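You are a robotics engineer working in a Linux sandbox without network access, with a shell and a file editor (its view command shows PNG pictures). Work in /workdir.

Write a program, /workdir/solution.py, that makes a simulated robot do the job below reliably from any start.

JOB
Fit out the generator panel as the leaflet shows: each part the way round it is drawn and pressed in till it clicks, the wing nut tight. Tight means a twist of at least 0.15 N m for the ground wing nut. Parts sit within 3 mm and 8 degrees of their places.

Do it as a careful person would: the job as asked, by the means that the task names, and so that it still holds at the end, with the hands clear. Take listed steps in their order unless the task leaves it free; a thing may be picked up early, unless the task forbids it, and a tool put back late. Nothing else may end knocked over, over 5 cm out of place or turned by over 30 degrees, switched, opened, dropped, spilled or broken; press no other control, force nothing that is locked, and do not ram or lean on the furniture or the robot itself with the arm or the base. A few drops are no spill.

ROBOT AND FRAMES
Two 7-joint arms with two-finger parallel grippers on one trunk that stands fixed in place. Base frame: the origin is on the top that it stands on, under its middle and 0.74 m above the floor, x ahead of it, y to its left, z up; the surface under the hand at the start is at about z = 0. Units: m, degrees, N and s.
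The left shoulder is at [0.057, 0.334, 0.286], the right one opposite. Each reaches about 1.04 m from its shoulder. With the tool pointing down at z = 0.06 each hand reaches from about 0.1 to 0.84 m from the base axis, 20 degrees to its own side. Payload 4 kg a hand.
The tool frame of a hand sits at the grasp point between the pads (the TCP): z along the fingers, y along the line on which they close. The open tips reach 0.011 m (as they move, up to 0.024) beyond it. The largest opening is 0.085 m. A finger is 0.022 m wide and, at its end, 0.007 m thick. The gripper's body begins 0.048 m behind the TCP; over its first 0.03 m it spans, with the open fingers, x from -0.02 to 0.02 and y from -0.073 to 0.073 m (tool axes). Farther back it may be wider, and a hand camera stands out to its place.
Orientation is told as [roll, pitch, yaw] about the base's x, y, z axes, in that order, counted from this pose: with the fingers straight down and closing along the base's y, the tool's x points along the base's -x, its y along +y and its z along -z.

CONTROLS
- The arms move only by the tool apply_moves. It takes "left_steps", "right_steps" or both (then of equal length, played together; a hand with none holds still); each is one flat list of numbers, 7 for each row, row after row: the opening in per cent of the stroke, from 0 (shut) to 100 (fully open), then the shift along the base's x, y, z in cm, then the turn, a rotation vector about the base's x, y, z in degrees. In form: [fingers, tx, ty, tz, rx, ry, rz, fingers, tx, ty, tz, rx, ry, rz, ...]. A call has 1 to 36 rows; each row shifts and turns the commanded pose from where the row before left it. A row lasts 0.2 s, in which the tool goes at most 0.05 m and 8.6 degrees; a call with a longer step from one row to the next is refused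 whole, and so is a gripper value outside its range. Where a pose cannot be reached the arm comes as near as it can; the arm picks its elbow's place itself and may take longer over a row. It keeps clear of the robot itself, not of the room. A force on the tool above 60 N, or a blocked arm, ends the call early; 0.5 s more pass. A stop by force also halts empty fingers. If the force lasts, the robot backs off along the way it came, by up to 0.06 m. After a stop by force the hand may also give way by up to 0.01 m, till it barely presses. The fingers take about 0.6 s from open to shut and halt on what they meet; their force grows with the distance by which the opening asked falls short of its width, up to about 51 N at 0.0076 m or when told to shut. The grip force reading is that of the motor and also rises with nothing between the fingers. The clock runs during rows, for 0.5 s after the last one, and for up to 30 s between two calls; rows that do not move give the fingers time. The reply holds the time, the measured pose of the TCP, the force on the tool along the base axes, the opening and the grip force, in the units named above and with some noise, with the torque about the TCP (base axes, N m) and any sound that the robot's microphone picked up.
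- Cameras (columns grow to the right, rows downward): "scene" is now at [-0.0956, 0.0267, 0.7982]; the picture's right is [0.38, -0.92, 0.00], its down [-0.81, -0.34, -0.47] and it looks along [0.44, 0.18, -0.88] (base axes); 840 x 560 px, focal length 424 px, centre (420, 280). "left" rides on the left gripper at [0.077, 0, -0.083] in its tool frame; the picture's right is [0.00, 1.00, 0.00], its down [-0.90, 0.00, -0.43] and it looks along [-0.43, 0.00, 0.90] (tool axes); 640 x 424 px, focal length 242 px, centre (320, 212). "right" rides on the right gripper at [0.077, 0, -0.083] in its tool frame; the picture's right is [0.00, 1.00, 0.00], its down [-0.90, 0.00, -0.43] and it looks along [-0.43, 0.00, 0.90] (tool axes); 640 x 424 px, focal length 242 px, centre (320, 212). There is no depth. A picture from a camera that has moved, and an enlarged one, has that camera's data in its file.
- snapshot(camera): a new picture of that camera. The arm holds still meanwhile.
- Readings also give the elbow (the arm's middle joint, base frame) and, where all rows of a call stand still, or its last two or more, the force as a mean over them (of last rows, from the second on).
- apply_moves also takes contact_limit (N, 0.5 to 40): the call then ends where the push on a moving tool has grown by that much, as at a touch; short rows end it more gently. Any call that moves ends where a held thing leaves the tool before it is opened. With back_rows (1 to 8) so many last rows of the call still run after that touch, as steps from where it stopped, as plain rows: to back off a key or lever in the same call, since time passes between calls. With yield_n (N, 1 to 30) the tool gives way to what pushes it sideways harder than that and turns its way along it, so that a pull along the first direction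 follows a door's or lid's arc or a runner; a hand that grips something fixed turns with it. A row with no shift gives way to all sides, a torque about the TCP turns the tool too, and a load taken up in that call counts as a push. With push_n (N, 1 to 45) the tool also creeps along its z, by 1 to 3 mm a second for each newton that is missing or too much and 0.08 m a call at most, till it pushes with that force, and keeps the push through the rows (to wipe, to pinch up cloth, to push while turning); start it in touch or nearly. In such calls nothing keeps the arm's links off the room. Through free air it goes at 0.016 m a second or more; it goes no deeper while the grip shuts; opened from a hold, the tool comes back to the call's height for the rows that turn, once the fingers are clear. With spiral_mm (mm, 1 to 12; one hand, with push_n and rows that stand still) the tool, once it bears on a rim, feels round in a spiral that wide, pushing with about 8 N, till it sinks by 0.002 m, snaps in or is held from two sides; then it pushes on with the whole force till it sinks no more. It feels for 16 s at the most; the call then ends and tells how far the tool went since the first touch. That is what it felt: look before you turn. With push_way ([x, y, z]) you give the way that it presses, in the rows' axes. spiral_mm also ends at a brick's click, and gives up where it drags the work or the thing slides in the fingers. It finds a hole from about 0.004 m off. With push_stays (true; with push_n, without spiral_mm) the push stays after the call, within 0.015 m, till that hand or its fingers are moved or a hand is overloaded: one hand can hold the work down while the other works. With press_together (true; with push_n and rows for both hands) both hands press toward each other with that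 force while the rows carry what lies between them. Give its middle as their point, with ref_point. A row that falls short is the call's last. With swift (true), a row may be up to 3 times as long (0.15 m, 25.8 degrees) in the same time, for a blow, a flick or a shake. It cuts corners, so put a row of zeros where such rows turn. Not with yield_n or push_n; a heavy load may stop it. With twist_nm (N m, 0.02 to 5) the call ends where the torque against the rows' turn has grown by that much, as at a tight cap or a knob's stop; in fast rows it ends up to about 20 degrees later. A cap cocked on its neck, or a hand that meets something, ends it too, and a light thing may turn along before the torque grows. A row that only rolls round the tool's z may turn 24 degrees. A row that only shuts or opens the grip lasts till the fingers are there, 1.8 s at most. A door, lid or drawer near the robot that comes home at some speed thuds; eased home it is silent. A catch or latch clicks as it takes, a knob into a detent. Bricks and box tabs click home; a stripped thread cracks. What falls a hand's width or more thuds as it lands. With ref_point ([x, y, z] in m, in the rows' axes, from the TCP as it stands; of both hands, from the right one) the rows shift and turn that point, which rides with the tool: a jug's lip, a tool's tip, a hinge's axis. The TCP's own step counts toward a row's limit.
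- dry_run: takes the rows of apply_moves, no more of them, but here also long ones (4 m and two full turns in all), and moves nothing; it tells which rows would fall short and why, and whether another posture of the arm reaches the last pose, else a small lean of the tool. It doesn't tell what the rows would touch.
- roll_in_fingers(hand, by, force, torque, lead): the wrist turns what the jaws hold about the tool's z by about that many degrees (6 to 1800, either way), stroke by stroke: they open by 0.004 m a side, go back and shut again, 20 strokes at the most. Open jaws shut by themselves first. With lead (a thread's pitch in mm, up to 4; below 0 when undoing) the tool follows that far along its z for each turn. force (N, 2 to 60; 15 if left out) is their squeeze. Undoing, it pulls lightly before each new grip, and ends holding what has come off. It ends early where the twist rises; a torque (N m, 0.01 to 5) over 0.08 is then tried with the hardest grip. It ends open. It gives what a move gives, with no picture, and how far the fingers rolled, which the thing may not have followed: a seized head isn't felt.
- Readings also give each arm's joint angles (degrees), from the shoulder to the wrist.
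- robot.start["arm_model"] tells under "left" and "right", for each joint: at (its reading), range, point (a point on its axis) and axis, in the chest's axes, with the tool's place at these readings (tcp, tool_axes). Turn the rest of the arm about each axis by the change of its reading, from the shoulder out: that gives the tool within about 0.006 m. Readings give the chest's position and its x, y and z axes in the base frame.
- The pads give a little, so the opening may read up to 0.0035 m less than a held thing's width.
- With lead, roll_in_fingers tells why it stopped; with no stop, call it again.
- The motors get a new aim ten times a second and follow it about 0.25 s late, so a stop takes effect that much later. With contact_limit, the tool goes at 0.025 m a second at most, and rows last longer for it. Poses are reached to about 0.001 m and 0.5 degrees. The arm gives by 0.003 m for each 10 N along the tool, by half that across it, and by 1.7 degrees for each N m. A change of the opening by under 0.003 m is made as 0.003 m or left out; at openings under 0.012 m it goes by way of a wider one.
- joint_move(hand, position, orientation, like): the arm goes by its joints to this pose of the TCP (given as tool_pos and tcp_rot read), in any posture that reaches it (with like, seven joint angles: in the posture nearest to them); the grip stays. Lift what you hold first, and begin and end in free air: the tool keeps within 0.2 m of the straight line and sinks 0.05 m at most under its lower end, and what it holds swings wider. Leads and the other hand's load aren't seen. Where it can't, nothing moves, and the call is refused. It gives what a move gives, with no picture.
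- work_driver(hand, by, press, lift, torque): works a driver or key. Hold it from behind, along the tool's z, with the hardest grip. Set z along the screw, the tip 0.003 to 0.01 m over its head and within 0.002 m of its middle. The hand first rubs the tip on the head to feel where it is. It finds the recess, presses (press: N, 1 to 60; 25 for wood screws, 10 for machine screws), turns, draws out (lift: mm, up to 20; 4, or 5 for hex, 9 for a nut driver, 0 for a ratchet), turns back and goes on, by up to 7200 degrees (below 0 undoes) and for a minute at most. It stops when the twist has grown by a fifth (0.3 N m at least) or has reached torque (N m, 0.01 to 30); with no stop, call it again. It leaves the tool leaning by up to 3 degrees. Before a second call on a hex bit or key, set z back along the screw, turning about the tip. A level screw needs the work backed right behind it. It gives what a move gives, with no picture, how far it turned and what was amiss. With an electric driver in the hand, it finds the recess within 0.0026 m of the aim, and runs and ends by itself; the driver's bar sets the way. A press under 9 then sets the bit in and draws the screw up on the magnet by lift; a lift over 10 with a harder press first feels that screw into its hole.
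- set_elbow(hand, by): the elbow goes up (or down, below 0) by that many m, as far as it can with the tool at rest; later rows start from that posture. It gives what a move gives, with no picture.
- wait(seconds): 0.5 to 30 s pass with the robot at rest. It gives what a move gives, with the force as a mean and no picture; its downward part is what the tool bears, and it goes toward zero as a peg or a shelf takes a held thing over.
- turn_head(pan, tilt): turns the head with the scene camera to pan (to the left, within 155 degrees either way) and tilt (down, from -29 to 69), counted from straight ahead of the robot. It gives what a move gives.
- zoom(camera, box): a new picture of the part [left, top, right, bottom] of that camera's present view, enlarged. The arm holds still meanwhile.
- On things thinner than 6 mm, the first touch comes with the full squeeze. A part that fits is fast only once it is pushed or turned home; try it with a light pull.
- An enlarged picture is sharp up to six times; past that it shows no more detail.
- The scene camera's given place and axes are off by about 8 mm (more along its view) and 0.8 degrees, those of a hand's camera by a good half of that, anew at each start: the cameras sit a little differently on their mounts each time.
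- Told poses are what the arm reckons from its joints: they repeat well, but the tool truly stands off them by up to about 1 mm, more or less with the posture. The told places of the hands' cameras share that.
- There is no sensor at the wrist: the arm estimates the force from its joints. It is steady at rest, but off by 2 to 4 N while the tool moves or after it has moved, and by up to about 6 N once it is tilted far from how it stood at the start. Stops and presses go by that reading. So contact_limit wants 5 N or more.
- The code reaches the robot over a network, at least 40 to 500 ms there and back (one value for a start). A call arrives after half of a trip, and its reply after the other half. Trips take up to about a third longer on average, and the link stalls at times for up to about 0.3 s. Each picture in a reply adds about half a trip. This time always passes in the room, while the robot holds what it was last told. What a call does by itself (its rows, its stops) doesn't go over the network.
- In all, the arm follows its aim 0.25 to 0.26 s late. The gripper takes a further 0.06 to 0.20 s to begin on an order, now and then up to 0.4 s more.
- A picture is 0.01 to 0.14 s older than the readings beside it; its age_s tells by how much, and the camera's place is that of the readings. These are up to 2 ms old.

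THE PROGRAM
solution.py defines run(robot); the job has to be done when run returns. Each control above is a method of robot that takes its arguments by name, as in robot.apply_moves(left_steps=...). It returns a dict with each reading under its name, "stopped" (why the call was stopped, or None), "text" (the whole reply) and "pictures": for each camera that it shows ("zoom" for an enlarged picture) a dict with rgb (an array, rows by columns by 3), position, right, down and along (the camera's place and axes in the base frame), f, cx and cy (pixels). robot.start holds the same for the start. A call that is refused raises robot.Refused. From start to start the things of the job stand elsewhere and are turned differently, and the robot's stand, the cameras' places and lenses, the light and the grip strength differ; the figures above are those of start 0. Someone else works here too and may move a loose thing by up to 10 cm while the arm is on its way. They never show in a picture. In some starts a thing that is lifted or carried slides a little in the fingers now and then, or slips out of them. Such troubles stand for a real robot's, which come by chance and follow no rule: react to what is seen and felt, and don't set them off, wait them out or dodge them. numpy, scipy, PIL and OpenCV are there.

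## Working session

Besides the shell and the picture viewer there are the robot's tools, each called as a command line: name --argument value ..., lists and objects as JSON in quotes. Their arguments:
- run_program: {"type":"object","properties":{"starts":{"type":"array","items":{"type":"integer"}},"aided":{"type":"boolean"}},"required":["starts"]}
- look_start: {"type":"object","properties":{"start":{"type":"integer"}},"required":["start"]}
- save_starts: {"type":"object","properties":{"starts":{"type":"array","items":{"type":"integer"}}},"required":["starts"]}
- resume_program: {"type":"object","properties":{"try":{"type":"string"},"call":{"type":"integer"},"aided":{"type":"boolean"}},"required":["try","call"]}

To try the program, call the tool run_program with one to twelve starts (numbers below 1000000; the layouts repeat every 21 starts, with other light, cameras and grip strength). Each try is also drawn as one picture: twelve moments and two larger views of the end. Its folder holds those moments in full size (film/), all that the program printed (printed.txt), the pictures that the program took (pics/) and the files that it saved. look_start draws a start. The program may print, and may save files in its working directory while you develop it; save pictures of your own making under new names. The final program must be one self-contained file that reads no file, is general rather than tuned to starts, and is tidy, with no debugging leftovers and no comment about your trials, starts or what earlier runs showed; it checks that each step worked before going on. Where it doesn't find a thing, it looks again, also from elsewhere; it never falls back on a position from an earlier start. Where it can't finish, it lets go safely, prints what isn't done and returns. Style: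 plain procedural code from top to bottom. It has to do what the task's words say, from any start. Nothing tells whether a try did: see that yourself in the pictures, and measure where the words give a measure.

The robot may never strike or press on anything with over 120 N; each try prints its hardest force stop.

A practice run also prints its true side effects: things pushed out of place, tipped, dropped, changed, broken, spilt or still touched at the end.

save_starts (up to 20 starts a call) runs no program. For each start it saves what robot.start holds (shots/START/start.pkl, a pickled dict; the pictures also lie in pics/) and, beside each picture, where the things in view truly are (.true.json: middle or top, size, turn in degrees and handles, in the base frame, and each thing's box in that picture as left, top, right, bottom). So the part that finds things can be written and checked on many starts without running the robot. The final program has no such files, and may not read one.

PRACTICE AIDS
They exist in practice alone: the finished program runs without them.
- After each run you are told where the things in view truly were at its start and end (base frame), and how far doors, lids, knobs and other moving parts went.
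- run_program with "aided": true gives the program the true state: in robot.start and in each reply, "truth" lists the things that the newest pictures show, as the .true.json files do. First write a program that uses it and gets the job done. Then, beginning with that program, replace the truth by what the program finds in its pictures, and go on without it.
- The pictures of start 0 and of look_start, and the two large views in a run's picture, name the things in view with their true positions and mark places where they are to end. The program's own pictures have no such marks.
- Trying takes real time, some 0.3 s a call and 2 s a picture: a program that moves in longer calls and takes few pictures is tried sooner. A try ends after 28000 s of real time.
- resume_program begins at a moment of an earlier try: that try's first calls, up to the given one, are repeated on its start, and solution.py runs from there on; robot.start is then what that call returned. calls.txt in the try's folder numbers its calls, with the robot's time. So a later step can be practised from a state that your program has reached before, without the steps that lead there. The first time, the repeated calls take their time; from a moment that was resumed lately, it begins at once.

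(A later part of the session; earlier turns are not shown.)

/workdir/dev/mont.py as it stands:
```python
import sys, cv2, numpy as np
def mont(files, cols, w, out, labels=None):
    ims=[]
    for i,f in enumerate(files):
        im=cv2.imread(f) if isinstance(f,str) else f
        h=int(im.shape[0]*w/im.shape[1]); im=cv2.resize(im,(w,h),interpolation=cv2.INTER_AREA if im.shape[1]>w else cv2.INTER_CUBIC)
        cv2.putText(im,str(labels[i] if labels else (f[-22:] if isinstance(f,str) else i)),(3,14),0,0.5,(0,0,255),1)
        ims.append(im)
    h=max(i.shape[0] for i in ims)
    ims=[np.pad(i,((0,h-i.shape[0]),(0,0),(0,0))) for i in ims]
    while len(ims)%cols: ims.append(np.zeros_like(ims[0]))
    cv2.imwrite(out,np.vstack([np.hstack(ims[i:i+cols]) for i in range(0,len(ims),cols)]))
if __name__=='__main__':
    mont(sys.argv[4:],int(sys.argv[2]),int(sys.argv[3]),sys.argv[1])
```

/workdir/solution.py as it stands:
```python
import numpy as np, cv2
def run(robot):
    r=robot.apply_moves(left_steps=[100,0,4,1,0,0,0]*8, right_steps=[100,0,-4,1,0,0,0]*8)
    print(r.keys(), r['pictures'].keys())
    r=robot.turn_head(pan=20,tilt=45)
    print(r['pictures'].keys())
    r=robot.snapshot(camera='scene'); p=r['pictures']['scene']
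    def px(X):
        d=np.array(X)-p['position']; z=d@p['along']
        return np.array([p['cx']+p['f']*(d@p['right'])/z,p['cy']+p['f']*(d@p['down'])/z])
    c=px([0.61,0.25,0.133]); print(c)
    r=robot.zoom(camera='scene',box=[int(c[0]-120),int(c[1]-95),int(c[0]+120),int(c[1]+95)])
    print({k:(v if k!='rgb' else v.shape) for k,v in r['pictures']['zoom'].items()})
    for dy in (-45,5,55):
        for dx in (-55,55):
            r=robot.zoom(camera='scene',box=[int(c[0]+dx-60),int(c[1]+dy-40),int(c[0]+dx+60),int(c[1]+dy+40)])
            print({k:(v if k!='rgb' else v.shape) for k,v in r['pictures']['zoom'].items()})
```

run_program --starts '[8]' --aided true

```text
start 8: the program ran to its end; ended at 7 s after 10 calls; force stops 0; side effects: none; picture: runs/006_start8/film.png
truly, at the start (base frame, m): ground collar middle [0.415, -0.053, 0.005], turned 110.0 degrees; square outlet middle [0.119, 0.251, 0.017], turned 17.0 degrees; square outlet middle [0.444, 0.205, 0.017], turned 65.0 degrees; reset breaker middle [0.12, 0.088, 0.011], turned 170.0 degrees; reset breaker middle [0.02, 0.145, 0.011], turned 56.0 degrees; round outlet middle [0.539, -0.161, 0.019], turned -9.0 degrees; accessory port middle [0.24, -0.3, 0.017], turned -22.0 degrees; engine switch middle [0.251, 0.472, 0.014], turned -116.0 degrees; volt meter middle [0.435, 0.625, 0.018], turned 113.0 degrees; hour meter middle [0.305, 0.615, 0.016], turned -66.0 degrees; orange pilot light middle [0.195, 0.442, 0.013], turned -109.0 degrees; dust cap middle [0.456, -0.093, 0.009], turned 2.0 degrees; ground wing nut middle [0.429, 0.135, 0.009], turned -169.0 degrees; generator panel leaflet middle [0.608, 0.247, 0.133], turned -97.0 degrees
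truly, at the end (base frame, m): ground collar middle [0.415, -0.053, 0.005], turned 110.0 degrees; square outlet middle [0.119, 0.251, 0.017], turned 17.0 degrees; square outlet middle [0.444, 0.205, 0.017], turned 65.0 degrees; reset breaker middle [0.12, 0.088, 0.011], turned 170.0 degrees; round outlet middle [0.539, -0.161, 0.019], turned -9.0 degrees; accessory port middle [0.24, -0.3, 0.017], turned -22.0 degrees; engine switch middle [0.251, 0.472, 0.014], turned -116.0 degrees; volt meter middle [0.435, 0.625, 0.018], turned 113.0 degrees; hour meter middle [0.305, 0.615, 0.016], turned -66.0 degrees; orange pilot light middle [0.195, 0.442, 0.013], turned -109.0 degrees; dust cap middle [0.456, -0.093, 0.009], turned 2.0 degrees; ground wing nut middle [0.429, 0.135, 0.009], turned -169.0 degrees; spray can middle [0.67, 0.835, 0.1], turned -102.0 degrees
dict_keys(['stopped', 'text', 'clock', 'left_tool_pos', 'left_tcp_rot', 'left_contact_force', 'left_wrist_torque', 'left_finger_gap', 'left_finger_force', 'left_joint angles', 'left_elbow', 'left hand out of reach, approached as far as the arm can', 'right_tool_pos', 'right_tcp_rot', 'right_contact_force', 'right_wrist_torque', 'right_finger_gap', 'right_finger_force', 'right_joint angles', 'right_elbow', "left joints allow a turn about the tool's z of", "right joints allow a turn about the tool's z of", 'chest position', 'chest axes', 'head pan, tilt', 'truth', 'pictures']) dict_keys([])
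dict_keys([])
[432.05868874 270.25104442]
{'position': array([-0.0766,  0.0303,  0.8214]), 'right': array([ 0.3419, -0.9397,  0.    ]), 'down': array([-0.6647, -0.2418, -0.7069]), 'along': array([ 0.6643,  0.2417, -0.7073]), 'f': 1251.2, 'cx': 384.6, 'cy': 309.5, 'age_s': 0.029, 'rgb': (560, 840, 3)}
{'position': array([-0.0766,  0.0303,  0.8214]), 'right': array([ 0.3419, -0.9397,  0.    ]), 'down': array([-0.6647, -0.2418, -0.7069]), 'along': array([ 0.6643,  0.2417, -0.7073]), 'f': 2971.6, 'cx': 721.0, 'cy': 665.0, 'age_s': 0.026, 'rgb': (560, 840, 3)}
{'position': array([-0.0766,  0.0303,  0.8214]), 'right': array([ 0.3419, -0.9397,  0.    ]), 'down': array([-0.6647, -0.2418, -0.7069]), 'along': array([ 0.6643,  0.2417, -0.7073]), 'f': 2971.6, 'cx': -49.0, 'cy': 665.0, 'age_s': 0.043, 'rgb': (560, 840, 3)}
{'position': array([-0.0766,  0.0303,  0.8214]), 'right': array([ 0.3419, -0.9397,  0.    ]), 'down': array([-0.6647, -0.2418, -0.7069]), 'along': array([ 0.6643,  0.2417, -0.7073]), 'f': 2971.6, 'cx': 721.0, 'cy': 315.0, 'age_s': 0.016, 'rgb': (560, 840, 3)}
{'position': array([-0.0766,  0.0303,  0.8214]), 'right': array([ 0.3419, -0.9397,  0.    ]), 'down': array([-0.6647, -0.2418, -0.7069]), 'along': array([ 0.6643,  0.2417, -0.7073]), 'f': 2971.6, 'cx': -49.0, 'cy': 315.0, 'age_s': 0.043, 'rgb': (560, 840, 3)}
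{'position': array([-0.0766,  0.0303,  0.8214]), 'right': array([ 0.3419, -0.9397,  0.    ]), 'down': array([-0.6647, -0.2418, -0.7069]), 'along': array([ 0.6643,  0.2417, -0.7073]), 'f': 2971.6, 'cx': 721.0, 'cy': -35.0, 'age_s': 0.04, 'rgb': (560, 840, 3)}
{'position': array([-0.0766,  0.0303,  0.8214]), 'right': array([ 0.3419, -0.9397,  0.    ]), 'down': array([-0.6647, -0.2418, -0.7069]), 'along': array([ 0.6643,  0.2417, -0.7073]), 'f': 2971.6, 'cx': -49.0, 'cy': -35.0, 'age_s': 0.024, 'rgb': (560, 840, 3)}
```

```bash
cd /workdir; ls runs/006_start8/pics; cat runs/006_start8/calls.txt
```

```text
000_left.json
000_left.png
000_right.json
000_right.png
000_scene.json
000_scene.png
004_scene.json
004_scene.png
005_zoom.json
005_zoom.png
006_zoom.json
006_zoom.png
007_zoom.json
007_zoom.png
008_zoom.json
008_zoom.png
009_zoom.json
009_zoom.png
010_zoom.json
010_zoom.png
011_zoom.json
011_zoom.png
1 4.9 s apply_moves
2 6.2 s turn_head
3 6.3 s snapshot
4 6.5 s zoom
5 6.6 s zoom
6 6.8 s zoom
7 6.9 s zoom
8 7.0 s zoom
9 7.2 s zoom
10 7.3 s zoom
```

```bash
cd /workdir; cd runs/006_start8/pics; python3 - <<'E'
import cv2,numpy as np
W=np.zeros((1260,1610,3),np.uint8)
for n,(x,y) in zip(range(6,12),[(0,0),(770,0),(0,350),(770,350),(0,700),(770,700)]):
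    W[y:y+560,x:x+840]=cv2.imread(f'{n:03d}_zoom.png')
cv2.imwrite('/workdir/tmp/leaf.png',W)
E
```

```text
(no output)
```

View /workdir/tmp/leaf.png

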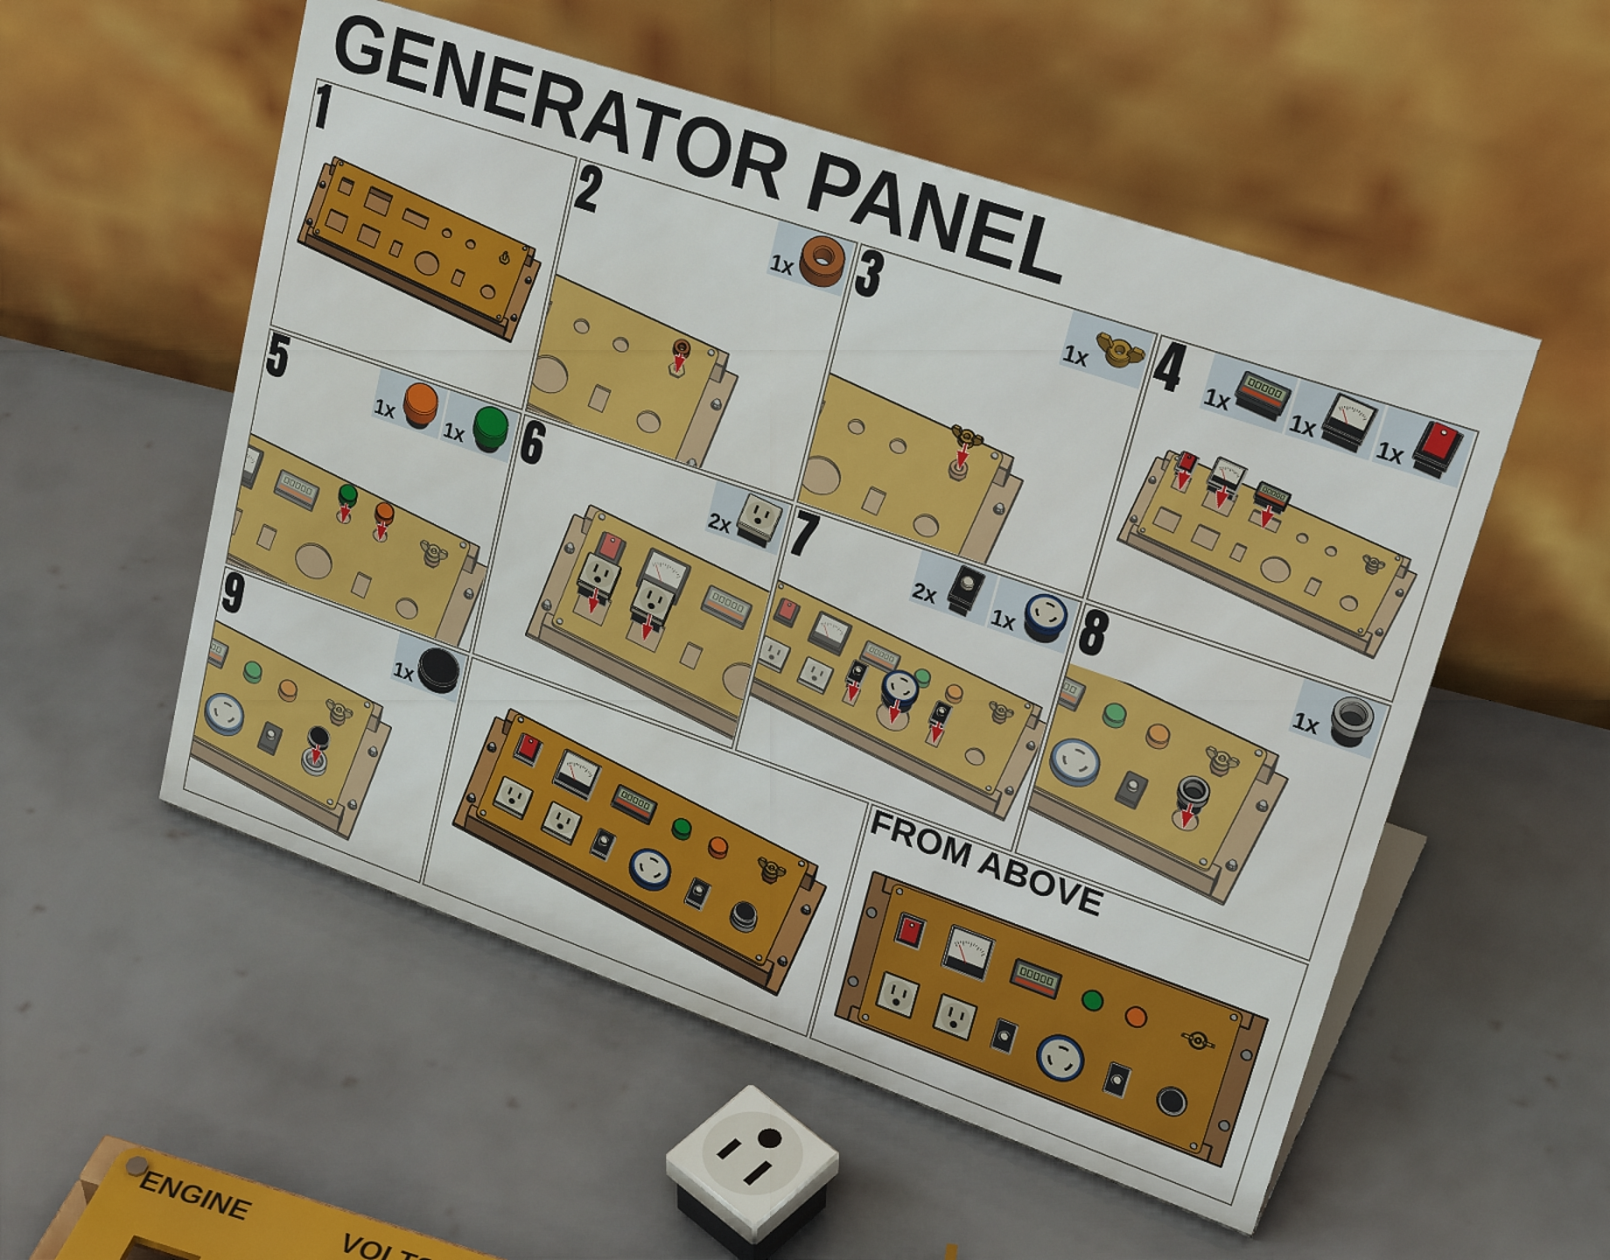

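```bash
cd /workdir; cat > dev/kin_test.py <<'E'
import pickle, numpy as np
from scipy.spatial.transform import Rotation as Rot
S=[pickle.load(open(f'shots/{s}/start.pkl','rb')) for s in range(40)]
def fk(m,q):
    R=np.eye(3);t=np.zeros(3);pts=[];axs=[]
    for p,a,a0,x in zip(m['point'],m['axis'],m['at'],q):
        p=np.array(p);a=np.array(a);a/=np.linalg.norm(a)
        pts.append(R@p+t);axs.append(R@a)
        r=Rot.from_rotvec(a*np.radians(x-a0)).as_matrix()
        t=t+R@(p-r@p);R=R@r
    return R@np.array(m['tcp'])+t,R@np.array(m['tool_axes']).T,np.array(pts),np.array(axs)
np.set_printoptions(precision=4,suppress=True)
for h in ('left','right'):
    m=S[0]['arm_model'][h]
    for s in S[:6]:
        p,R,_,_=fk(m,s[h+'_joint angles'])
        print(h,p+s['chest position']-s[h+'_tool_pos'])
    for s in S[:2]:
        p,R,P,A=fk(s['arm_model'][h],np.zeros(7)); print(p,'\n',R,'\n',np.c_[P,A])
for s in S: print(s['left_joint angles'],s['right_joint angles'])
E
python3 dev/kin_test.py
```

```text
left [-0.0005  0.0004  0.0002]
left [-0.0003 -0.0002 -0.0001]
left [0.0002 0.0001 0.0004]
left [-0.0001  0.0003 -0.0003]
left [ 0.0002 -0.0003 -0.0001]
left [ 0.0001  0.0002 -0.0001]
[0.06   0.3286 1.0447] 
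 [[-1.     -0.0001  0.0001]
 [ 0.0001 -1.      0.    ]
 [ 0.0001  0.      1.    ]] 
 [[ 0.06    0.33   -0.1283  0.      0.     -1.    ]
 [ 0.06    0.3354 -0.     -0.0001  1.      0.    ]
 [ 0.06    0.3417  0.2104  0.0001  0.      1.    ]
 [ 0.06    0.3354  0.4207  0.      1.      0.    ]
 [ 0.06    0.329   0.6292  0.      0.      1.    ]
 [ 0.06    0.3288  0.7352  0.0001  1.      0.    ]
 [ 0.06    0.3287  0.9027  0.0001  0.      1.    ]]
[0.0599 0.3287 1.0446] 
 [[-1.     -0.0001  0.    ]
 [ 0.0001 -1.      0.0001]
 [ 0.      0.0001  1.    ]] 
 [[ 0.06    0.33   -0.1283  0.      0.     -1.    ]
 [ 0.06    0.3354  0.      0.0001  1.      0.    ]
 [ 0.06    0.3418  0.2104 -0.     -0.      1.    ]
 [ 0.06    0.3354  0.4208  0.0002  1.     -0.    ]
 [ 0.06    0.329   0.6293  0.      0.0001  1.    ]
 [ 0.0599  0.3288  0.7351  0.0001  1.     -0.0001]
 [ 0.0599  0.3287  0.9026  0.      0.0001  1.    ]]
right [ 0.0002 -0.0003 -0.0003]
right [-0.0005  0.0005  0.0004]
right [-0.0001  0.0009  0.0005]
right [-0.0001  0.0002 -0.0005]
right [ 0.     -0.0003 -0.0005]
right [-0.0002 -0.0003  0.0001]
[ 0.06   -0.3287  1.0448] 
 [[-1.      0.0001  0.0001]
 [-0.0001 -1.     -0.    ]
 [ 0.0001 -0.      1.    ]] 
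 [[ 0.06   -0.33   -0.1283  0.      0.      1.    ]
 [ 0.06   -0.3354  0.     -0.      1.      0.    ]
 [ 0.06   -0.3418  0.2104 -0.0001 -0.     -1.    ]
 [ 0.06   -0.3354  0.4208 -0.0001  1.      0.    ]
 [ 0.0601 -0.329   0.6293 -0.      0.     -1.    ]
 [ 0.06   -0.3289  0.7353 -0.0001  1.      0.0001]
 [ 0.06   -0.3287  0.9028 -0.0001  0.     -1.    ]]
[ 0.0599 -0.3285  1.0446] 
 [[-1.     -0.0002 -0.0001]
 [ 0.0002 -1.      0.0001]
 [-0.0001  0.0001  1.    ]] 
 [[ 0.06   -0.33   -0.1283  0.      0.      1.    ]
 [ 0.06   -0.3354  0.      0.0001  1.      0.    ]
 [ 0.06   -0.3417  0.2104  0.     -0.     -1.    ]
 [ 0.06   -0.3354  0.4208  0.0001  1.     -0.    ]
 [ 0.0599 -0.329   0.6291  0.0001 -0.     -1.    ]
 [ 0.0599 -0.3287  0.7351  0.0002  1.     -0.    ]
 [ 0.0598 -0.3286  0.9025  0.0001 -0.0001 -1.    ]]
[-39.2, 27.4, 45.5, 80.2, -19.5, 80.4, -95.4] [48.4, 23.8, 0.2, 79.5, -0.1, 76.7, 131.7]
[-10.0, 20.5, -49.2, 86.8, 15.6, 79.9, 139.9] [-22.7, 12.9, -51.7, 89.4, 10.2, 82.6, 150.5]
[-8.8, 16.8, -39.2, 97.2, 11.2, 69.9, 146.9] [-0.3, 20.9, -36.7, 91.8, 13.0, 71.4, 141.2]
[20.9, 10.2, -20.0, 84.0, 3.6, 86.4, 139.1] [-34.3, 34.4, -77.3, 83.1, 33.4, 88.6, 138.6]
[-1.2, 18.6, -37.3, 85.3, 11.3, 79.9, 143.3] [-3.9, 20.4, -39.9, 92.2, 13.5, 72.3, 141.6]
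[-20.8, 20.4, 21.0, 89.1, -7.6, 71.9, -137.1] [47.5, 20.3, 1.8, 75.5, -0.6, 84.2, 134.2]
[-5.3, 11.2, -30.9, 89.5, 5.7, 81.0, 154.2] [10.1, 23.4, -31.3, 81.1, 12.1, 79.0, 138.5]
[-36.9, 25.0, -65.0, 86.8, 22.8, 82.5, 151.0] [-21.9, 32.8, -62.4, 81.6, 28.9, 82.7, 139.8]
[-55.7, 29.8, -82.7, 97.4, 30.2, 79.9, 148.0] [42.4, 16.6, -1.3, 76.1, 0.4, 87.3, 136.4]
[18.4, 20.4, 40.0, 83.9, -13.2, 80.5, -158.0] [15.9, 25.2, -25.6, 81.8, 11.0, 75.5, 137.8]
[-26.4, 21.7, 21.4, 79.5, -7.8, 80.3, -132.3] [52.4, 24.1, 4.9, 65.9, -2.2, 90.2, 132.0]
[-50.9, 24.6, 19.3, 81.9, -8.2, 74.9, -109.3] [45.0, 20.4, -0.2, 85.8, 0.1, 73.7, 134.8]
[31.9, 18.0, 59.5, 85.2, -15.6, 85.6, -152.4] [38.6, 16.9, -6.1, 81.7, 1.9, 81.5, 135.2]
[-52.7, 33.0, -85.8, 94.6, 33.1, 83.8, 143.7] [37.5, 16.2, -6.7, 82.3, 1.9, 81.7, 135.8]
[-26.4, 17.8, -41.1, 93.8, 12.1, 72.8, 163.1] [39.7, 19.3, -5.5, 88.4, 1.9, 72.3, 134.5]
[0.6, 5.1, 26.5, 99.3, -2.5, 76.0, -153.6] [50.9, 26.7, 1.2, 79.8, -0.6, 73.5, 130.3]
[-37.1, 30.8, -73.6, 85.7, 29.5, 85.2, 143.4] [28.4, 12.9, -14.4, 83.2, 3.2, 84.2, 137.2]
[-16.2, 22.6, -39.2, 87.2, 14.6, 75.3, 155.4] [2.8, 22.2, -38.8, 81.1, 13.9, 81.5, 138.5]
[-60.9, 24.1, 17.3, 81.2, -7.2, 75.7, -101.5] [46.9, 38.1, 0.0, 53.4, 0.0, 88.5, 133.1]
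[-29.8, 35.0, -69.1, 88.8, 33.2, 79.2, 137.8] [-17.0, 15.9, -46.6, 98.0, 12.1, 71.2, 147.5]
[2.6, 13.1, -24.8, 88.9, 5.6, 79.2, 152.0] [-8.9, 17.9, -45.0, 85.6, 12.7, 81.7, 143.5]
[-52.5, 5.9, 16.9, 98.2, -1.8, 76.2, -110.3] [46.4, 20.3, 0.4, 76.7, -0.1, 83.0, 133.9]
[5.7, 23.9, -34.0, 89.0, 13.8, 71.4, 138.1] [-7.0, 18.3, -44.2, 83.7, 12.8, 83.1, 142.6]
[-5.4, 10.9, -28.9, 96.0, 5.5, 74.5, 155.4] [-9.3, 18.5, -44.7, 90.6, 13.3, 76.3, 142.9]
[-4.0, 18.6, -41.8, 80.5, 12.2, 85.6, 142.8] [116.5, -28.7, 71.2, 96.2, 27.1, 93.4, 134.1]
[-2.3, 17.9, -35.5, 91.4, 10.7, 74.2, 145.2] [-10.1, 17.5, -44.5, 89.2, 12.4, 78.5, 144.3]
[23.2, 18.2, 55.8, 99.0, -15.9, 71.1, -143.6] [46.3, 21.3, -0.2, 80.8, 0.1, 77.9, 133.4]
[-37.0, 29.0, -72.9, 82.2, 27.7, 88.6, 145.6] [-7.7, 15.4, -40.7, 84.3, 10.1, 83.9, 147.0]
[-18.1, 14.6, -49.7, 87.5, 11.1, 83.1, 148.0] [6.0, 22.2, -34.5, 81.8, 12.5, 79.9, 139.3]
[-9.3, 5.5, -27.1, 89.4, 2.5, 85.7, 162.1] [42.4, 15.5, 0.1, 79.0, 0.0, 85.5, 137.7]
[-38.7, 21.1, -62.8, 82.9, 18.7, 87.1, 156.6] [39.5, 19.3, -5.5, 89.5, 1.9, 71.2, 134.6]
[-19.7, 19.8, 28.0, 77.7, -9.1, 84.7, -133.0] [51.9, 27.0, 1.9, 78.2, -1.0, 74.8, 130.0]
[105.5, -42.5, 66.5, 101.1, 38.6, 97.0, 139.6] [44.8, 17.5, 0.9, 75.0, -0.3, 87.5, 136.1]
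[12.6, 23.7, 52.9, 87.6, -19.1, 78.2, -138.1] [47.7, 21.0, 0.8, 68.5, -0.2, 90.5, 133.1]
[-2.2, 3.7, -16.7, 94.8, 1.2, 81.6, 165.3] [43.8, 17.0, 0.3, 75.3, -0.1, 87.7, 136.4]
[-2.1, 5.4, -19.0, 92.9, 1.8, 82.0, 162.9] [40.6, 19.4, -4.4, 88.4, 1.5, 72.3, 134.8]
[-24.0, 20.3, 21.1, 78.5, -7.2, 82.5, -135.1] [51.4, 26.4, 1.8, 78.0, -0.8, 75.6, 130.3]
[-36.1, 43.0, -76.1, 81.9, 41.6, 86.5, 141.6] [10.5, 22.4, -27.2, 86.9, 10.5, 73.2, 141.1]
[15.9, 2.4, -15.6, 92.3, 0.6, 85.4, 148.5] [-14.1, 16.1, -49.0, 82.9, 12.1, 86.3, 145.5]
[4.0, 10.3, 30.3, 86.8, -5.2, 84.3, -153.6] [51.9, 27.0, -0.2, 59.0, 0.1, 93.9, 127.9]
```

View /workdir/runs/006_start8/film.png

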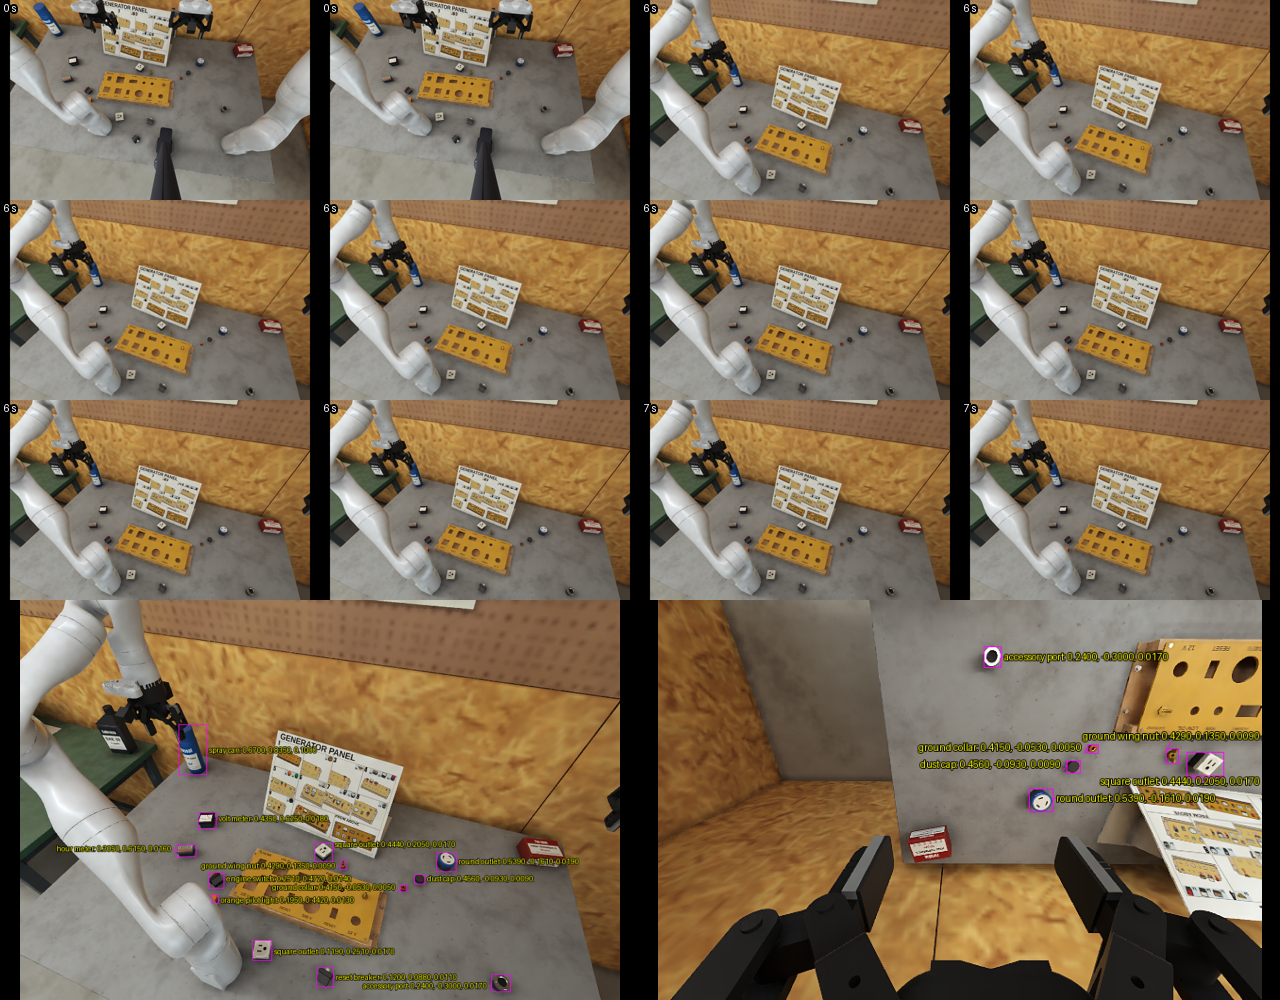

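```bash
cd /workdir; cat > dev/lib0.py <<'E'
import numpy as np, cv2, pickle, time
from scipy.spatial.transform import Rotation as Rot
np.set_printoptions(precision=4,suppress=True,linewidth=160)
DOWN=np.diag([-1.,1,-1])
SH={'left':np.array([0.06,0.33,0.2858]),'right':np.array([0.06,-0.33,0.2858])}
SG={'left':np.array([-1,1,1,1,1,1,1.]),'right':np.array([1,1,-1,1,-1,1,-1.])}
LO=np.array([-175,-126,-175,2,-175,-117,-175.]);HI=np.array([175,126,175,145,175,117,175.])
L1,L2,L3=0.4208,0.3144,0.3095
RZ0=np.diag([-1.,-1,1])
def unit(v):
    v=np.asarray(v,float); return v/np.maximum(np.linalg.norm(v,axis=-1,keepdims=True),1e-12)
def rot(axis,deg): return Rot.from_rotvec(unit(axis)*np.radians(deg)).as_matrix()
def zyz(M):
    b=np.arccos(np.clip(M[...,2,2],-1,1)); a=np.arctan2(M[...,1,2],M[...,0,2]); c=np.arctan2(M[...,2,1],-M[...,2,0])
    return np.stack([np.stack([a,b,c],-1),np.stack([a+np.pi,-b,c+np.pi],-1)])
def ik(hand,p,R):
    W=p-L3*R[:,2]; d=W-SH[hand]; D=np.linalg.norm(d)
    if not 0.25<D<0.73: return np.zeros((0,7)),np.zeros((0,3))
    n=d/D; a=(L1**2-L2**2+D*D)/(2*D); r=np.sqrt(L1**2-a*a)
    e1=unit(np.array([0,0,1.])-n*n[2]); e2=np.cross(n,e1)
    ps=np.radians(np.arange(-87.5,88,5))[:,None]
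    E=SH[hand]+a*n+r*(np.cos(ps)*e1+np.sin(ps)*e2)
    u=unit(E-SH[hand]); f=unit(W-E); y=unit(np.cross(u,f))
    R3=np.stack([np.cross(y,u),y,u],-1); R4=np.stack([np.cross(y,f),y,f],-1)
    q4=np.arccos((u*f).sum(-1))[:,None]
    A=zyz(R3); B=zyz(R4.transpose(0,2,1)@R@RZ0)
    Q=np.concatenate([np.c_[A[i],q4,B[j]] for i in (0,1) for j in (0,1)])
    Q=(np.degrees(Q)*SG[hand]+180)%360-180
    E=np.tile(E,(4,1))
    ok=((Q>LO+3)&(Q<HI-3)).all(1)
    return Q[ok],E[ok]
S={}
def upd(r):
    for k,v in r.items():
        if k not in('pictures',): S[k]=v
    return r
def pose(h):
    return np.array(S[h+'_tool_pos']),Rot.from_euler('xyz',S[h+'_tcp_rot'],degrees=True).as_matrix()@DOWN
def rpy(R): return [float(x) for x in Rot.from_matrix(R@DOWN).as_euler('xyz',degrees=True)]
def cost(h,Q,E):
    q0=np.array(S[h+'_joint angles'])
    m=np.minimum(Q-LO,HI-Q)
    return (np.abs(Q-q0)*[1,1,1,1,.5,.5,.3]).sum(1)/100+(np.maximum(0,25-m)**2).sum(1)/100+(0.72-E[:,2])*6
def best(h,poses):
    b=(1e9,None,None,None)
    for p,R,c0 in poses:
        Q,E=ik(h,p,R)
        if len(Q):
            c=cost(h,Q,E)+c0;i=c.argmin()
            if c[i]<b[0]: b=(c[i],p,R,Q[i])
    return b
def jmove(robot,h,p,R,q=None):
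    if q is None: q=best(h,[(np.array(p,float),R,0)])[3]
    t=S['clock']
    try: r=upd(robot.joint_move(hand=h,position=[float(x) for x in p],orientation=rpy(R),like=[float(x) for x in q]))
    except robot.Refused as e:
        print('REFUSED',h,p,q,S[h+'_joint angles'],e); return False
    print('jm',h,'dt %.1f'%(S['clock']-t),'err',(pose(h)[0]-p)*1000,'dq',np.round(np.array(S[h+'_joint angles'])-q),r['stopped'])
    return True
GRIP={'left':100,'right':100}
def line(robot,h,p=None,R=None,grip=None,step=0.03,ang=6,hold=0,**kw):
    p0,R0=pose(h)
    d=np.zeros(3) if p is None else np.array(p)-p0
    w=np.zeros(3) if R is None else Rot.from_matrix(R@R0.T).as_rotvec(degrees=True)
    if grip is not None: GRIP[h]=grip
    n=int(max(1,np.ceil(np.linalg.norm(d)/step),np.ceil(np.linalg.norm(w)/ang)))
    rows=[[GRIP[h],*(d*100/n),*(w/n)]]*n+[[GRIP[h],0,0,0,0,0,0]]*hold
    while rows:
        r=upd(robot.apply_moves(**{h+'_steps':[float(x) for row in rows[:36] for x in row]},**kw)); rows=rows[36:]
        if r['stopped']: break
    return r
def rel(robot,h,rows,**kw):
    return upd(robot.apply_moves(**{h+'_steps':[float(x) for row in rows for x in row]},**kw))
CP=np.array([0.077,0,-0.083]); CR=np.array([[0,1,0],[-0.9026,0,-0.4305],[-0.4305,0,0.9026]]).T
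def px(c,X):
    d=np.array(X)-c['position']; z=d@c['along']
    return np.stack([c['cx']+c['f']*(d@c['right'])/z,c['cy']+c['f']*(d@c['down'])/z],-1)
def camof(h):
    p,R=pose(h);C=R@CR
    return dict(position=p+R@CP,right=C[:,0],down=C[:,1],along=C[:,2],f=241.8,cx=320,cy=212)
N=[0]
def keep(c,tag,h=None):
    N[0]+=1
    d=dict(c);d['tag']=tag;d['S']={k:v for k,v in S.items() if k!='arm_model'};d['hand']=h
    pickle.dump(d,open(f'v{N[0]:03d}_{tag}.pkl','wb'))
    return d
def snap(robot,h,tag): return keep(robot.snapshot(camera=h)['pictures'][h],tag,h)
def zoomat(robot,h,X,rad,tag):
    c=camof(h);u=px(c,X);z=(np.array(X)-c['position'])@c['along']
    hh=max(35.3,241.8*rad/z);ww=hh*640/424
    u=np.clip(u,[ww,hh],[640-ww,424-hh])
    r=robot.zoom(camera=h,box=[int(round(x)) for x in (u[0]-ww,u[1]-hh,u[0]+ww,u[1]+hh)])
    return keep(r['pictures']['zoom'],tag,h)
def toolR(yaw,lean=0,laz=0):
    """tool pointing down, yawed, then leaned so that the fingers point towards azimuth laz"""
    a=np.radians(laz)
    return rot([np.sin(a),-np.cos(a),0],lean)@rot([0,0,1],yaw)@DOWN
E
cat > dev/exp1.py <<'E'
def run(robot):
    upd(robot.start)
    T=robot.start['truth']
    print(type(T), T if not isinstance(T,list) else T[0])
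    things=T if isinstance(T,list) else T['things']
    h='right'
    # robot itself
    line(robot,'left',p=pose('left')[0]+[0,0,0.05])
    jmove(robot,h,np.array([0.36,-0.1,0.2]),toolR(180,25,170)); snap(robot,h,'mast')
    jmove(robot,h,np.array([0.2,-0.05,0.3]),toolR(90,10,90)); snap(robot,h,'base')
    jmove(robot,h,np.array([0.35,0.0,0.2]),toolR(0)); snap(robot,h,'panel')
    done=set()
    for t in things:
        X=np.array(t['centre'])
        if X[1]>0.15 or 'leaflet' in t['name']: continue
        if X[0]<0.12: continue
        for k,(yaw,lean) in enumerate([(0,-20),(0,15),(70,10),(-70,10),(180,5)]):
            if X[0]>0.4 and k==4: continue
            R=toolR(yaw,lean,yaw)
            p=X-0.2*(R@CR)[:,2]-R@CP
            b=best(h,[(p,R,0)])
            if b[1] is None: print('no ik',t['name'],k); continue
            if jmove(robot,h,p,R,b[3]): zoomat(robot,h,X,0.03,t['name'].replace(' ','_')+f'_{k}')
    jmove(robot,h,np.array([0.35,-0.3,0.3]),toolR(0))
    h='left'
    for t in things:
        X=np.array(t['centre'])
        if X[1]<0.5 or 'leaflet' in t['name']: continue
        for k,(yaw,lean) in enumerate([(0,-20),(45,15),(135,10),(-45,10),(-135,5)]):
            R=toolR(yaw,lean,yaw)
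            p=X-0.2*(R@CR)[:,2]-R@CP
            b=best(h,[(p,R,0)])
            if b[1] is None: print('no ik',t['name'],k); continue
            if jmove(robot,h,p,R,b[3]): zoomat(robot,h,X,0.03,t['name'].replace(' ','_')+f'_{k}')
E
cat dev/lib0.py dev/exp1.py > solution.py
```

```text
(no output)
```

run_program --starts '[0]' --aided true

```text
start 0: the program ran to its end; ended at 374 s after 98 calls; force stops 0; side effects: none; picture: runs/007_start0/film.png
truly, at the start (base frame, m): ground collar middle [0.396, 0.312, 0.005], turned 140.0 degrees; square outlet middle [0.451, 0.397, 0.017], turned 151.0 degrees; square outlet middle [0.22, 0.541, 0.017], turned -132.0 degrees; reset breaker middle [0.32, -0.023, 0.011], turned -141.0 degrees; reset breaker middle [0.099, 0.079, 0.011], turned -85.0 degrees; round outlet middle [0.484, -0.103, 0.019], turned -1.0 degrees; accessory port middle [0.367, -0.235, 0.017], turned 137.0 degrees; engine switch middle [0.476, 0.718, 0.014], turned -45.0 degrees; volt meter middle [0.216, 0.73, 0.018], turned 48.0 degrees; hour meter middle [0.323, 0.628, 0.016], turned -46.0 degrees; green pilot light middle [0.368, 0.572, 0.013], turned -13.0 degrees; orange pilot light middle [0.08, 0.408, 0.013], turned -46.0 degrees; dust cap middle [0.165, -0.091, 0.009], turned 171.0 degrees; ground wing nut middle [0.426, 0.119, 0.009], turned 21.0 degrees; generator panel leaflet middle [0.632, 0.175, 0.133], turned -88.0 degrees
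truly, at the end (base frame, m): ground collar middle [0.396, 0.312, 0.005], turned 140.0 degrees; square outlet middle [0.451, 0.397, 0.017], turned 151.0 degrees; square outlet middle [0.22, 0.541, 0.017], turned -132.0 degrees; reset breaker middle [0.32, -0.023, 0.011], turned -141.0 degrees; reset breaker middle [0.099, 0.079, 0.011], turned -85.0 degrees; round outlet middle [0.484, -0.103, 0.019], turned -1.0 degrees; accessory port middle [0.367, -0.235, 0.017], turned 137.0 degrees; engine switch middle [0.476, 0.718, 0.014], turned -45.0 degrees; volt meter middle [0.216, 0.73, 0.018], turned 48.0 degrees; hour meter middle [0.323, 0.628, 0.016], turned -46.0 degrees; green pilot light middle [0.368, 0.572, 0.013], turned -13.0 degrees; orange pilot light middle [0.08, 0.408, 0.013], turned -46.0 degrees; dust cap middle [0.165, -0.091, 0.009], turned 171.0 degrees; ground wing nut middle [0.426, 0.119, 0.009], turned 21.0 degrees; spray can middle [0.67, 0.885, 0.1], turned -102.0 degrees; terminal box middle [0.67, -0.385, 0.025], turned -78.0 degrees
 4.4 err [0.2352 0.6    0.0442] dq [ 0.  0.  0. -0. -0.  0.  0.] None
jm right dt 10.6 err [-0.3026 -0.4    -0.4512] dq [-0.  0. -1. -0.  1.  0. -1.] None
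jm right dt 2.9 err [ 0.13   -0.3    -0.1418] dq [ 0.  0.  1. -0. -1. -0.  1.] None
jm right dt 13.3 err [-0.0431 -0.1658 -0.0583] dq [ 1. -0.  2.  0. -2. -0.  2.] None
jm right dt 11.0 err [-0.3431  0.0658  0.0417] dq [-1. -0. -2.  0.  2. -0. -1.] None
jm right dt 5.9 err [-0.2  0.1 -0.8] dq [-3. -2. -3.  2.  2.  0. -1.] None
jm left dt 2.9 err [-0.2026 -0.4    -0.4512] dq [ 0. -2.  0.  1.  1. -0. -1.] None
no ik square outlet 1
jm left dt 11.8 err [-0.0112 -0.0888 -0.1583] dq [ 1. -1.  2.  1.  1. -0.  0.] None
jm left dt 7.1 err [-0.3888 -0.1112  0.0417] dq [ 0. -1.  1.  1.  0.  0.  1.] None
jm left dt 3.9 err [-0.6202  0.3798 -0.4558] dq [-1. -1. -0.  1.  0. -0.  0.] None
jm left dt 8.9 err [-0.0026  0.1     0.3488] dq [ 0. -1.  1.  0. -1.  0.  1.] None
jm left dt 3.6 err [-0.4372  0.0628 -0.4418] dq [ 1. -1.  1.  1. -0. -0.  1.] None
jm left dt 13.1 err [-0.4112 -0.2888  0.4417] dq [ 0. -1. -0.  1.  1. -0. -0.] None
jm left dt 8.6 err [-0.0888 -0.2112  0.1417] dq [ 0. -1. -1.  1.  1. -0. -1.] None
jm left dt 4.5 err [-0.2202 -0.2202  0.0442] dq [ 1. -1.  1.  1. -0.  0.  0.] None
jm left dt 7.3 err [-0.4026 -0.1    -0.3512] dq [ 1. -1.  1.  1. -0. -0.  1.] None
jm left dt 3.3 err [ 0.0628  0.0628 -0.1418] dq [ 1. -1.  1.  1.  1. -0.  0.] None
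jm left dt 11.2 err [-0.5112  0.0112  0.2417] dq [-2. -1. -2.  1.  2.  0. -1.] None
jm left dt 8.2 err [-0.3888 -0.1112  0.3417] dq [ 1. -0.  1.  1. -1.  1.  1.] None
jm left dt 4.5 err [0.6798 0.3798 0.2442] dq [ 0. -1.  0.  0.  0.  0.  0.] None
jm left dt 9.6 err [-0.3026  0.2    -0.1512] dq [-1. -0. -1.  0.  1.  0. -0.] None
jm left dt 3.2 err [-0.5372  0.4628 -0.0418] dq [ 0. -1.  1.  1. -0.  0.  1.] None
jm left dt 11.9 err [-0.5112  0.1112 -0.2583] dq [-2. -1. -2.  0.  1. -0. -1.] None
jm left dt 7.8 err [-0.1888  0.4888 -0.0583] dq [-0. -0. -0.  1.  0. -0.  0.] None
jm left dt 4.3 err [-0.0202  0.2798  0.2442] dq [-0. -1. -0.  0.  0. -0.  0.] None
jm left dt 8.9 err [-0.2026  0.      0.4488] dq [ 1. -0.  2.  0. -1. -0.  1.] None
jm left dt 3.4 err [-0.0372  0.1628  0.0582] dq [ 1. -1.  1.  1. -0.  0.  1.] None
jm left dt 12.5 err [-0.1112  0.0112 -0.5583] dq [-1. -1. -2.  1.  2. -1. -2.] None
jm left dt 7.6 err [-0.3888 -0.2112  0.2417] dq [ 0. -1.  0.  1.  1. -0.  0.] None
jm left dt 4.0 err [-0.1202 -0.0202  0.3442] dq [-1. -1. -1.  1.  1. -0. -0.] None
```

```bash
cd /workdir; ls runs/007_start0 | head -80 | tr '\n' ' '
```

```text
calls.txt film film.png pics printed.txt solution.py v001_mast.pkl v002_base.pkl v003_panel.pkl v004_reset_breaker_0.pkl v005_reset_breaker_1.pkl v006_reset_breaker_2.pkl v007_reset_breaker_3.pkl v008_reset_breaker_4.pkl v009_round_outlet_0.pkl v010_round_outlet_1.pkl v011_round_outlet_2.pkl v012_round_outlet_3.pkl v013_accessory_port_0.pkl v014_accessory_port_2.pkl v015_accessory_port_3.pkl v016_accessory_port_4.pkl v017_dust_cap_0.pkl v018_dust_cap_1.pkl v019_dust_cap_3.pkl v020_dust_cap_4.pkl v021_ground_wing_nut_0.pkl v022_ground_wing_nut_1.pkl v023_ground_wing_nut_2.pkl v024_ground_wing_nut_3.pkl v025_square_outlet_0.pkl v026_square_outlet_2.pkl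 v027_square_outlet_3.pkl v028_square_outlet_4.pkl v029_engine_switch_0.pkl v030_engine_switch_1.pkl v031_engine_switch_2.pkl v032_engine_switch_3.pkl v033_engine_switch_4.pkl v034_volt_meter_0.pkl v035_volt_meter_1.pkl v036_volt_meter_2.pkl v037_volt_meter_3.pkl v038_volt_meter_4.pkl v039_hour_meter_0.pkl v040_hour_meter_1.pkl v041_hour_meter_2.pkl v042_hour_meter_3.pkl v043_hour_meter_4.pkl v044_green_pilot_light_0.pkl v045_green_pilot_light_1.pkl v046_green_pilot_light_2.pkl v047_green_pilot_light_3.pkl v048_green_pilot_light_4.pkl 
```

```bash
cd /workdir; head -8 runs/007_start0/printed.txt | cut -c1-400; cat > dev/vm.py <<'E'
import sys,pickle,glob,cv2,os
sys.path.insert(0,'/workdir/dev')
from mont import mont
out,cols,w=sys.argv[1],int(sys.argv[2]),int(sys.argv[3])
fs=sys.argv[4:]
mont([pickle.load(open(f,'rb'))['rgb'][:,:,::-1].copy() for f in fs],cols,w,out,[os.path.basename(f)[:-4] for f in fs])
E
python3 dev/vm.py tmp/a.png 3 640 runs/007_start0/v00[1-8]* runs/007_start0/v02[9]* runs/007_start0/v03[0-2]*;  python3 dev/vm.py tmp/b.png 4 480 runs/007_start0/v009* runs/007_start0/v01* runs/007_start0/v02[0-8]*; python3 dev/vm.py tmp/c.png 4 480 runs/007_start0/v03[4-9]* runs/007_start0/v04[0-5]*
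```

```text
<class 'list'> {'name': 'ground collar', 'centre': [0.396, 0.312, 0.005], 'size': [0.018, 0.017, 0.009], 'yaw': 140.0, 'tilt': 0, 'foot_top_z': [0.0, 0.009]}
jm right dt 8.3 err [ 0.5 -0.6 -0.1] dq [-0. -0. -0.  0.  0. -0.  0.] None
jm right dt 7.2 err [-0.1  0.1  0.4] dq [ 3.  1.  3. -1.  1.  0. -0.] None
jm right dt 14.2 err [-0.5 -0.1  0. ] dq [-2.  1. -3. -1.  1.  0. -1.] None
jm right dt 1.7 err [-0.2026 -0.4    -0.6512] dq [-0.  1. -0. -0.  0. -0. -0.] None
jm right dt 3.8 err [-0.27   -0.2    -0.4418] dq [ 1.  0.  1. -0. -0. -0.  1.] None
jm right dt 12.3 err [ 0.1569  0.1342 -0.3583] dq [ 1.  0.  2.  0. -2. -0.  3.] None
jm right dt 10.5 err [-0.2431 -0.2342 -0.0583] dq [-1.  0. -2. -0.  1.  0. -1.] None
```

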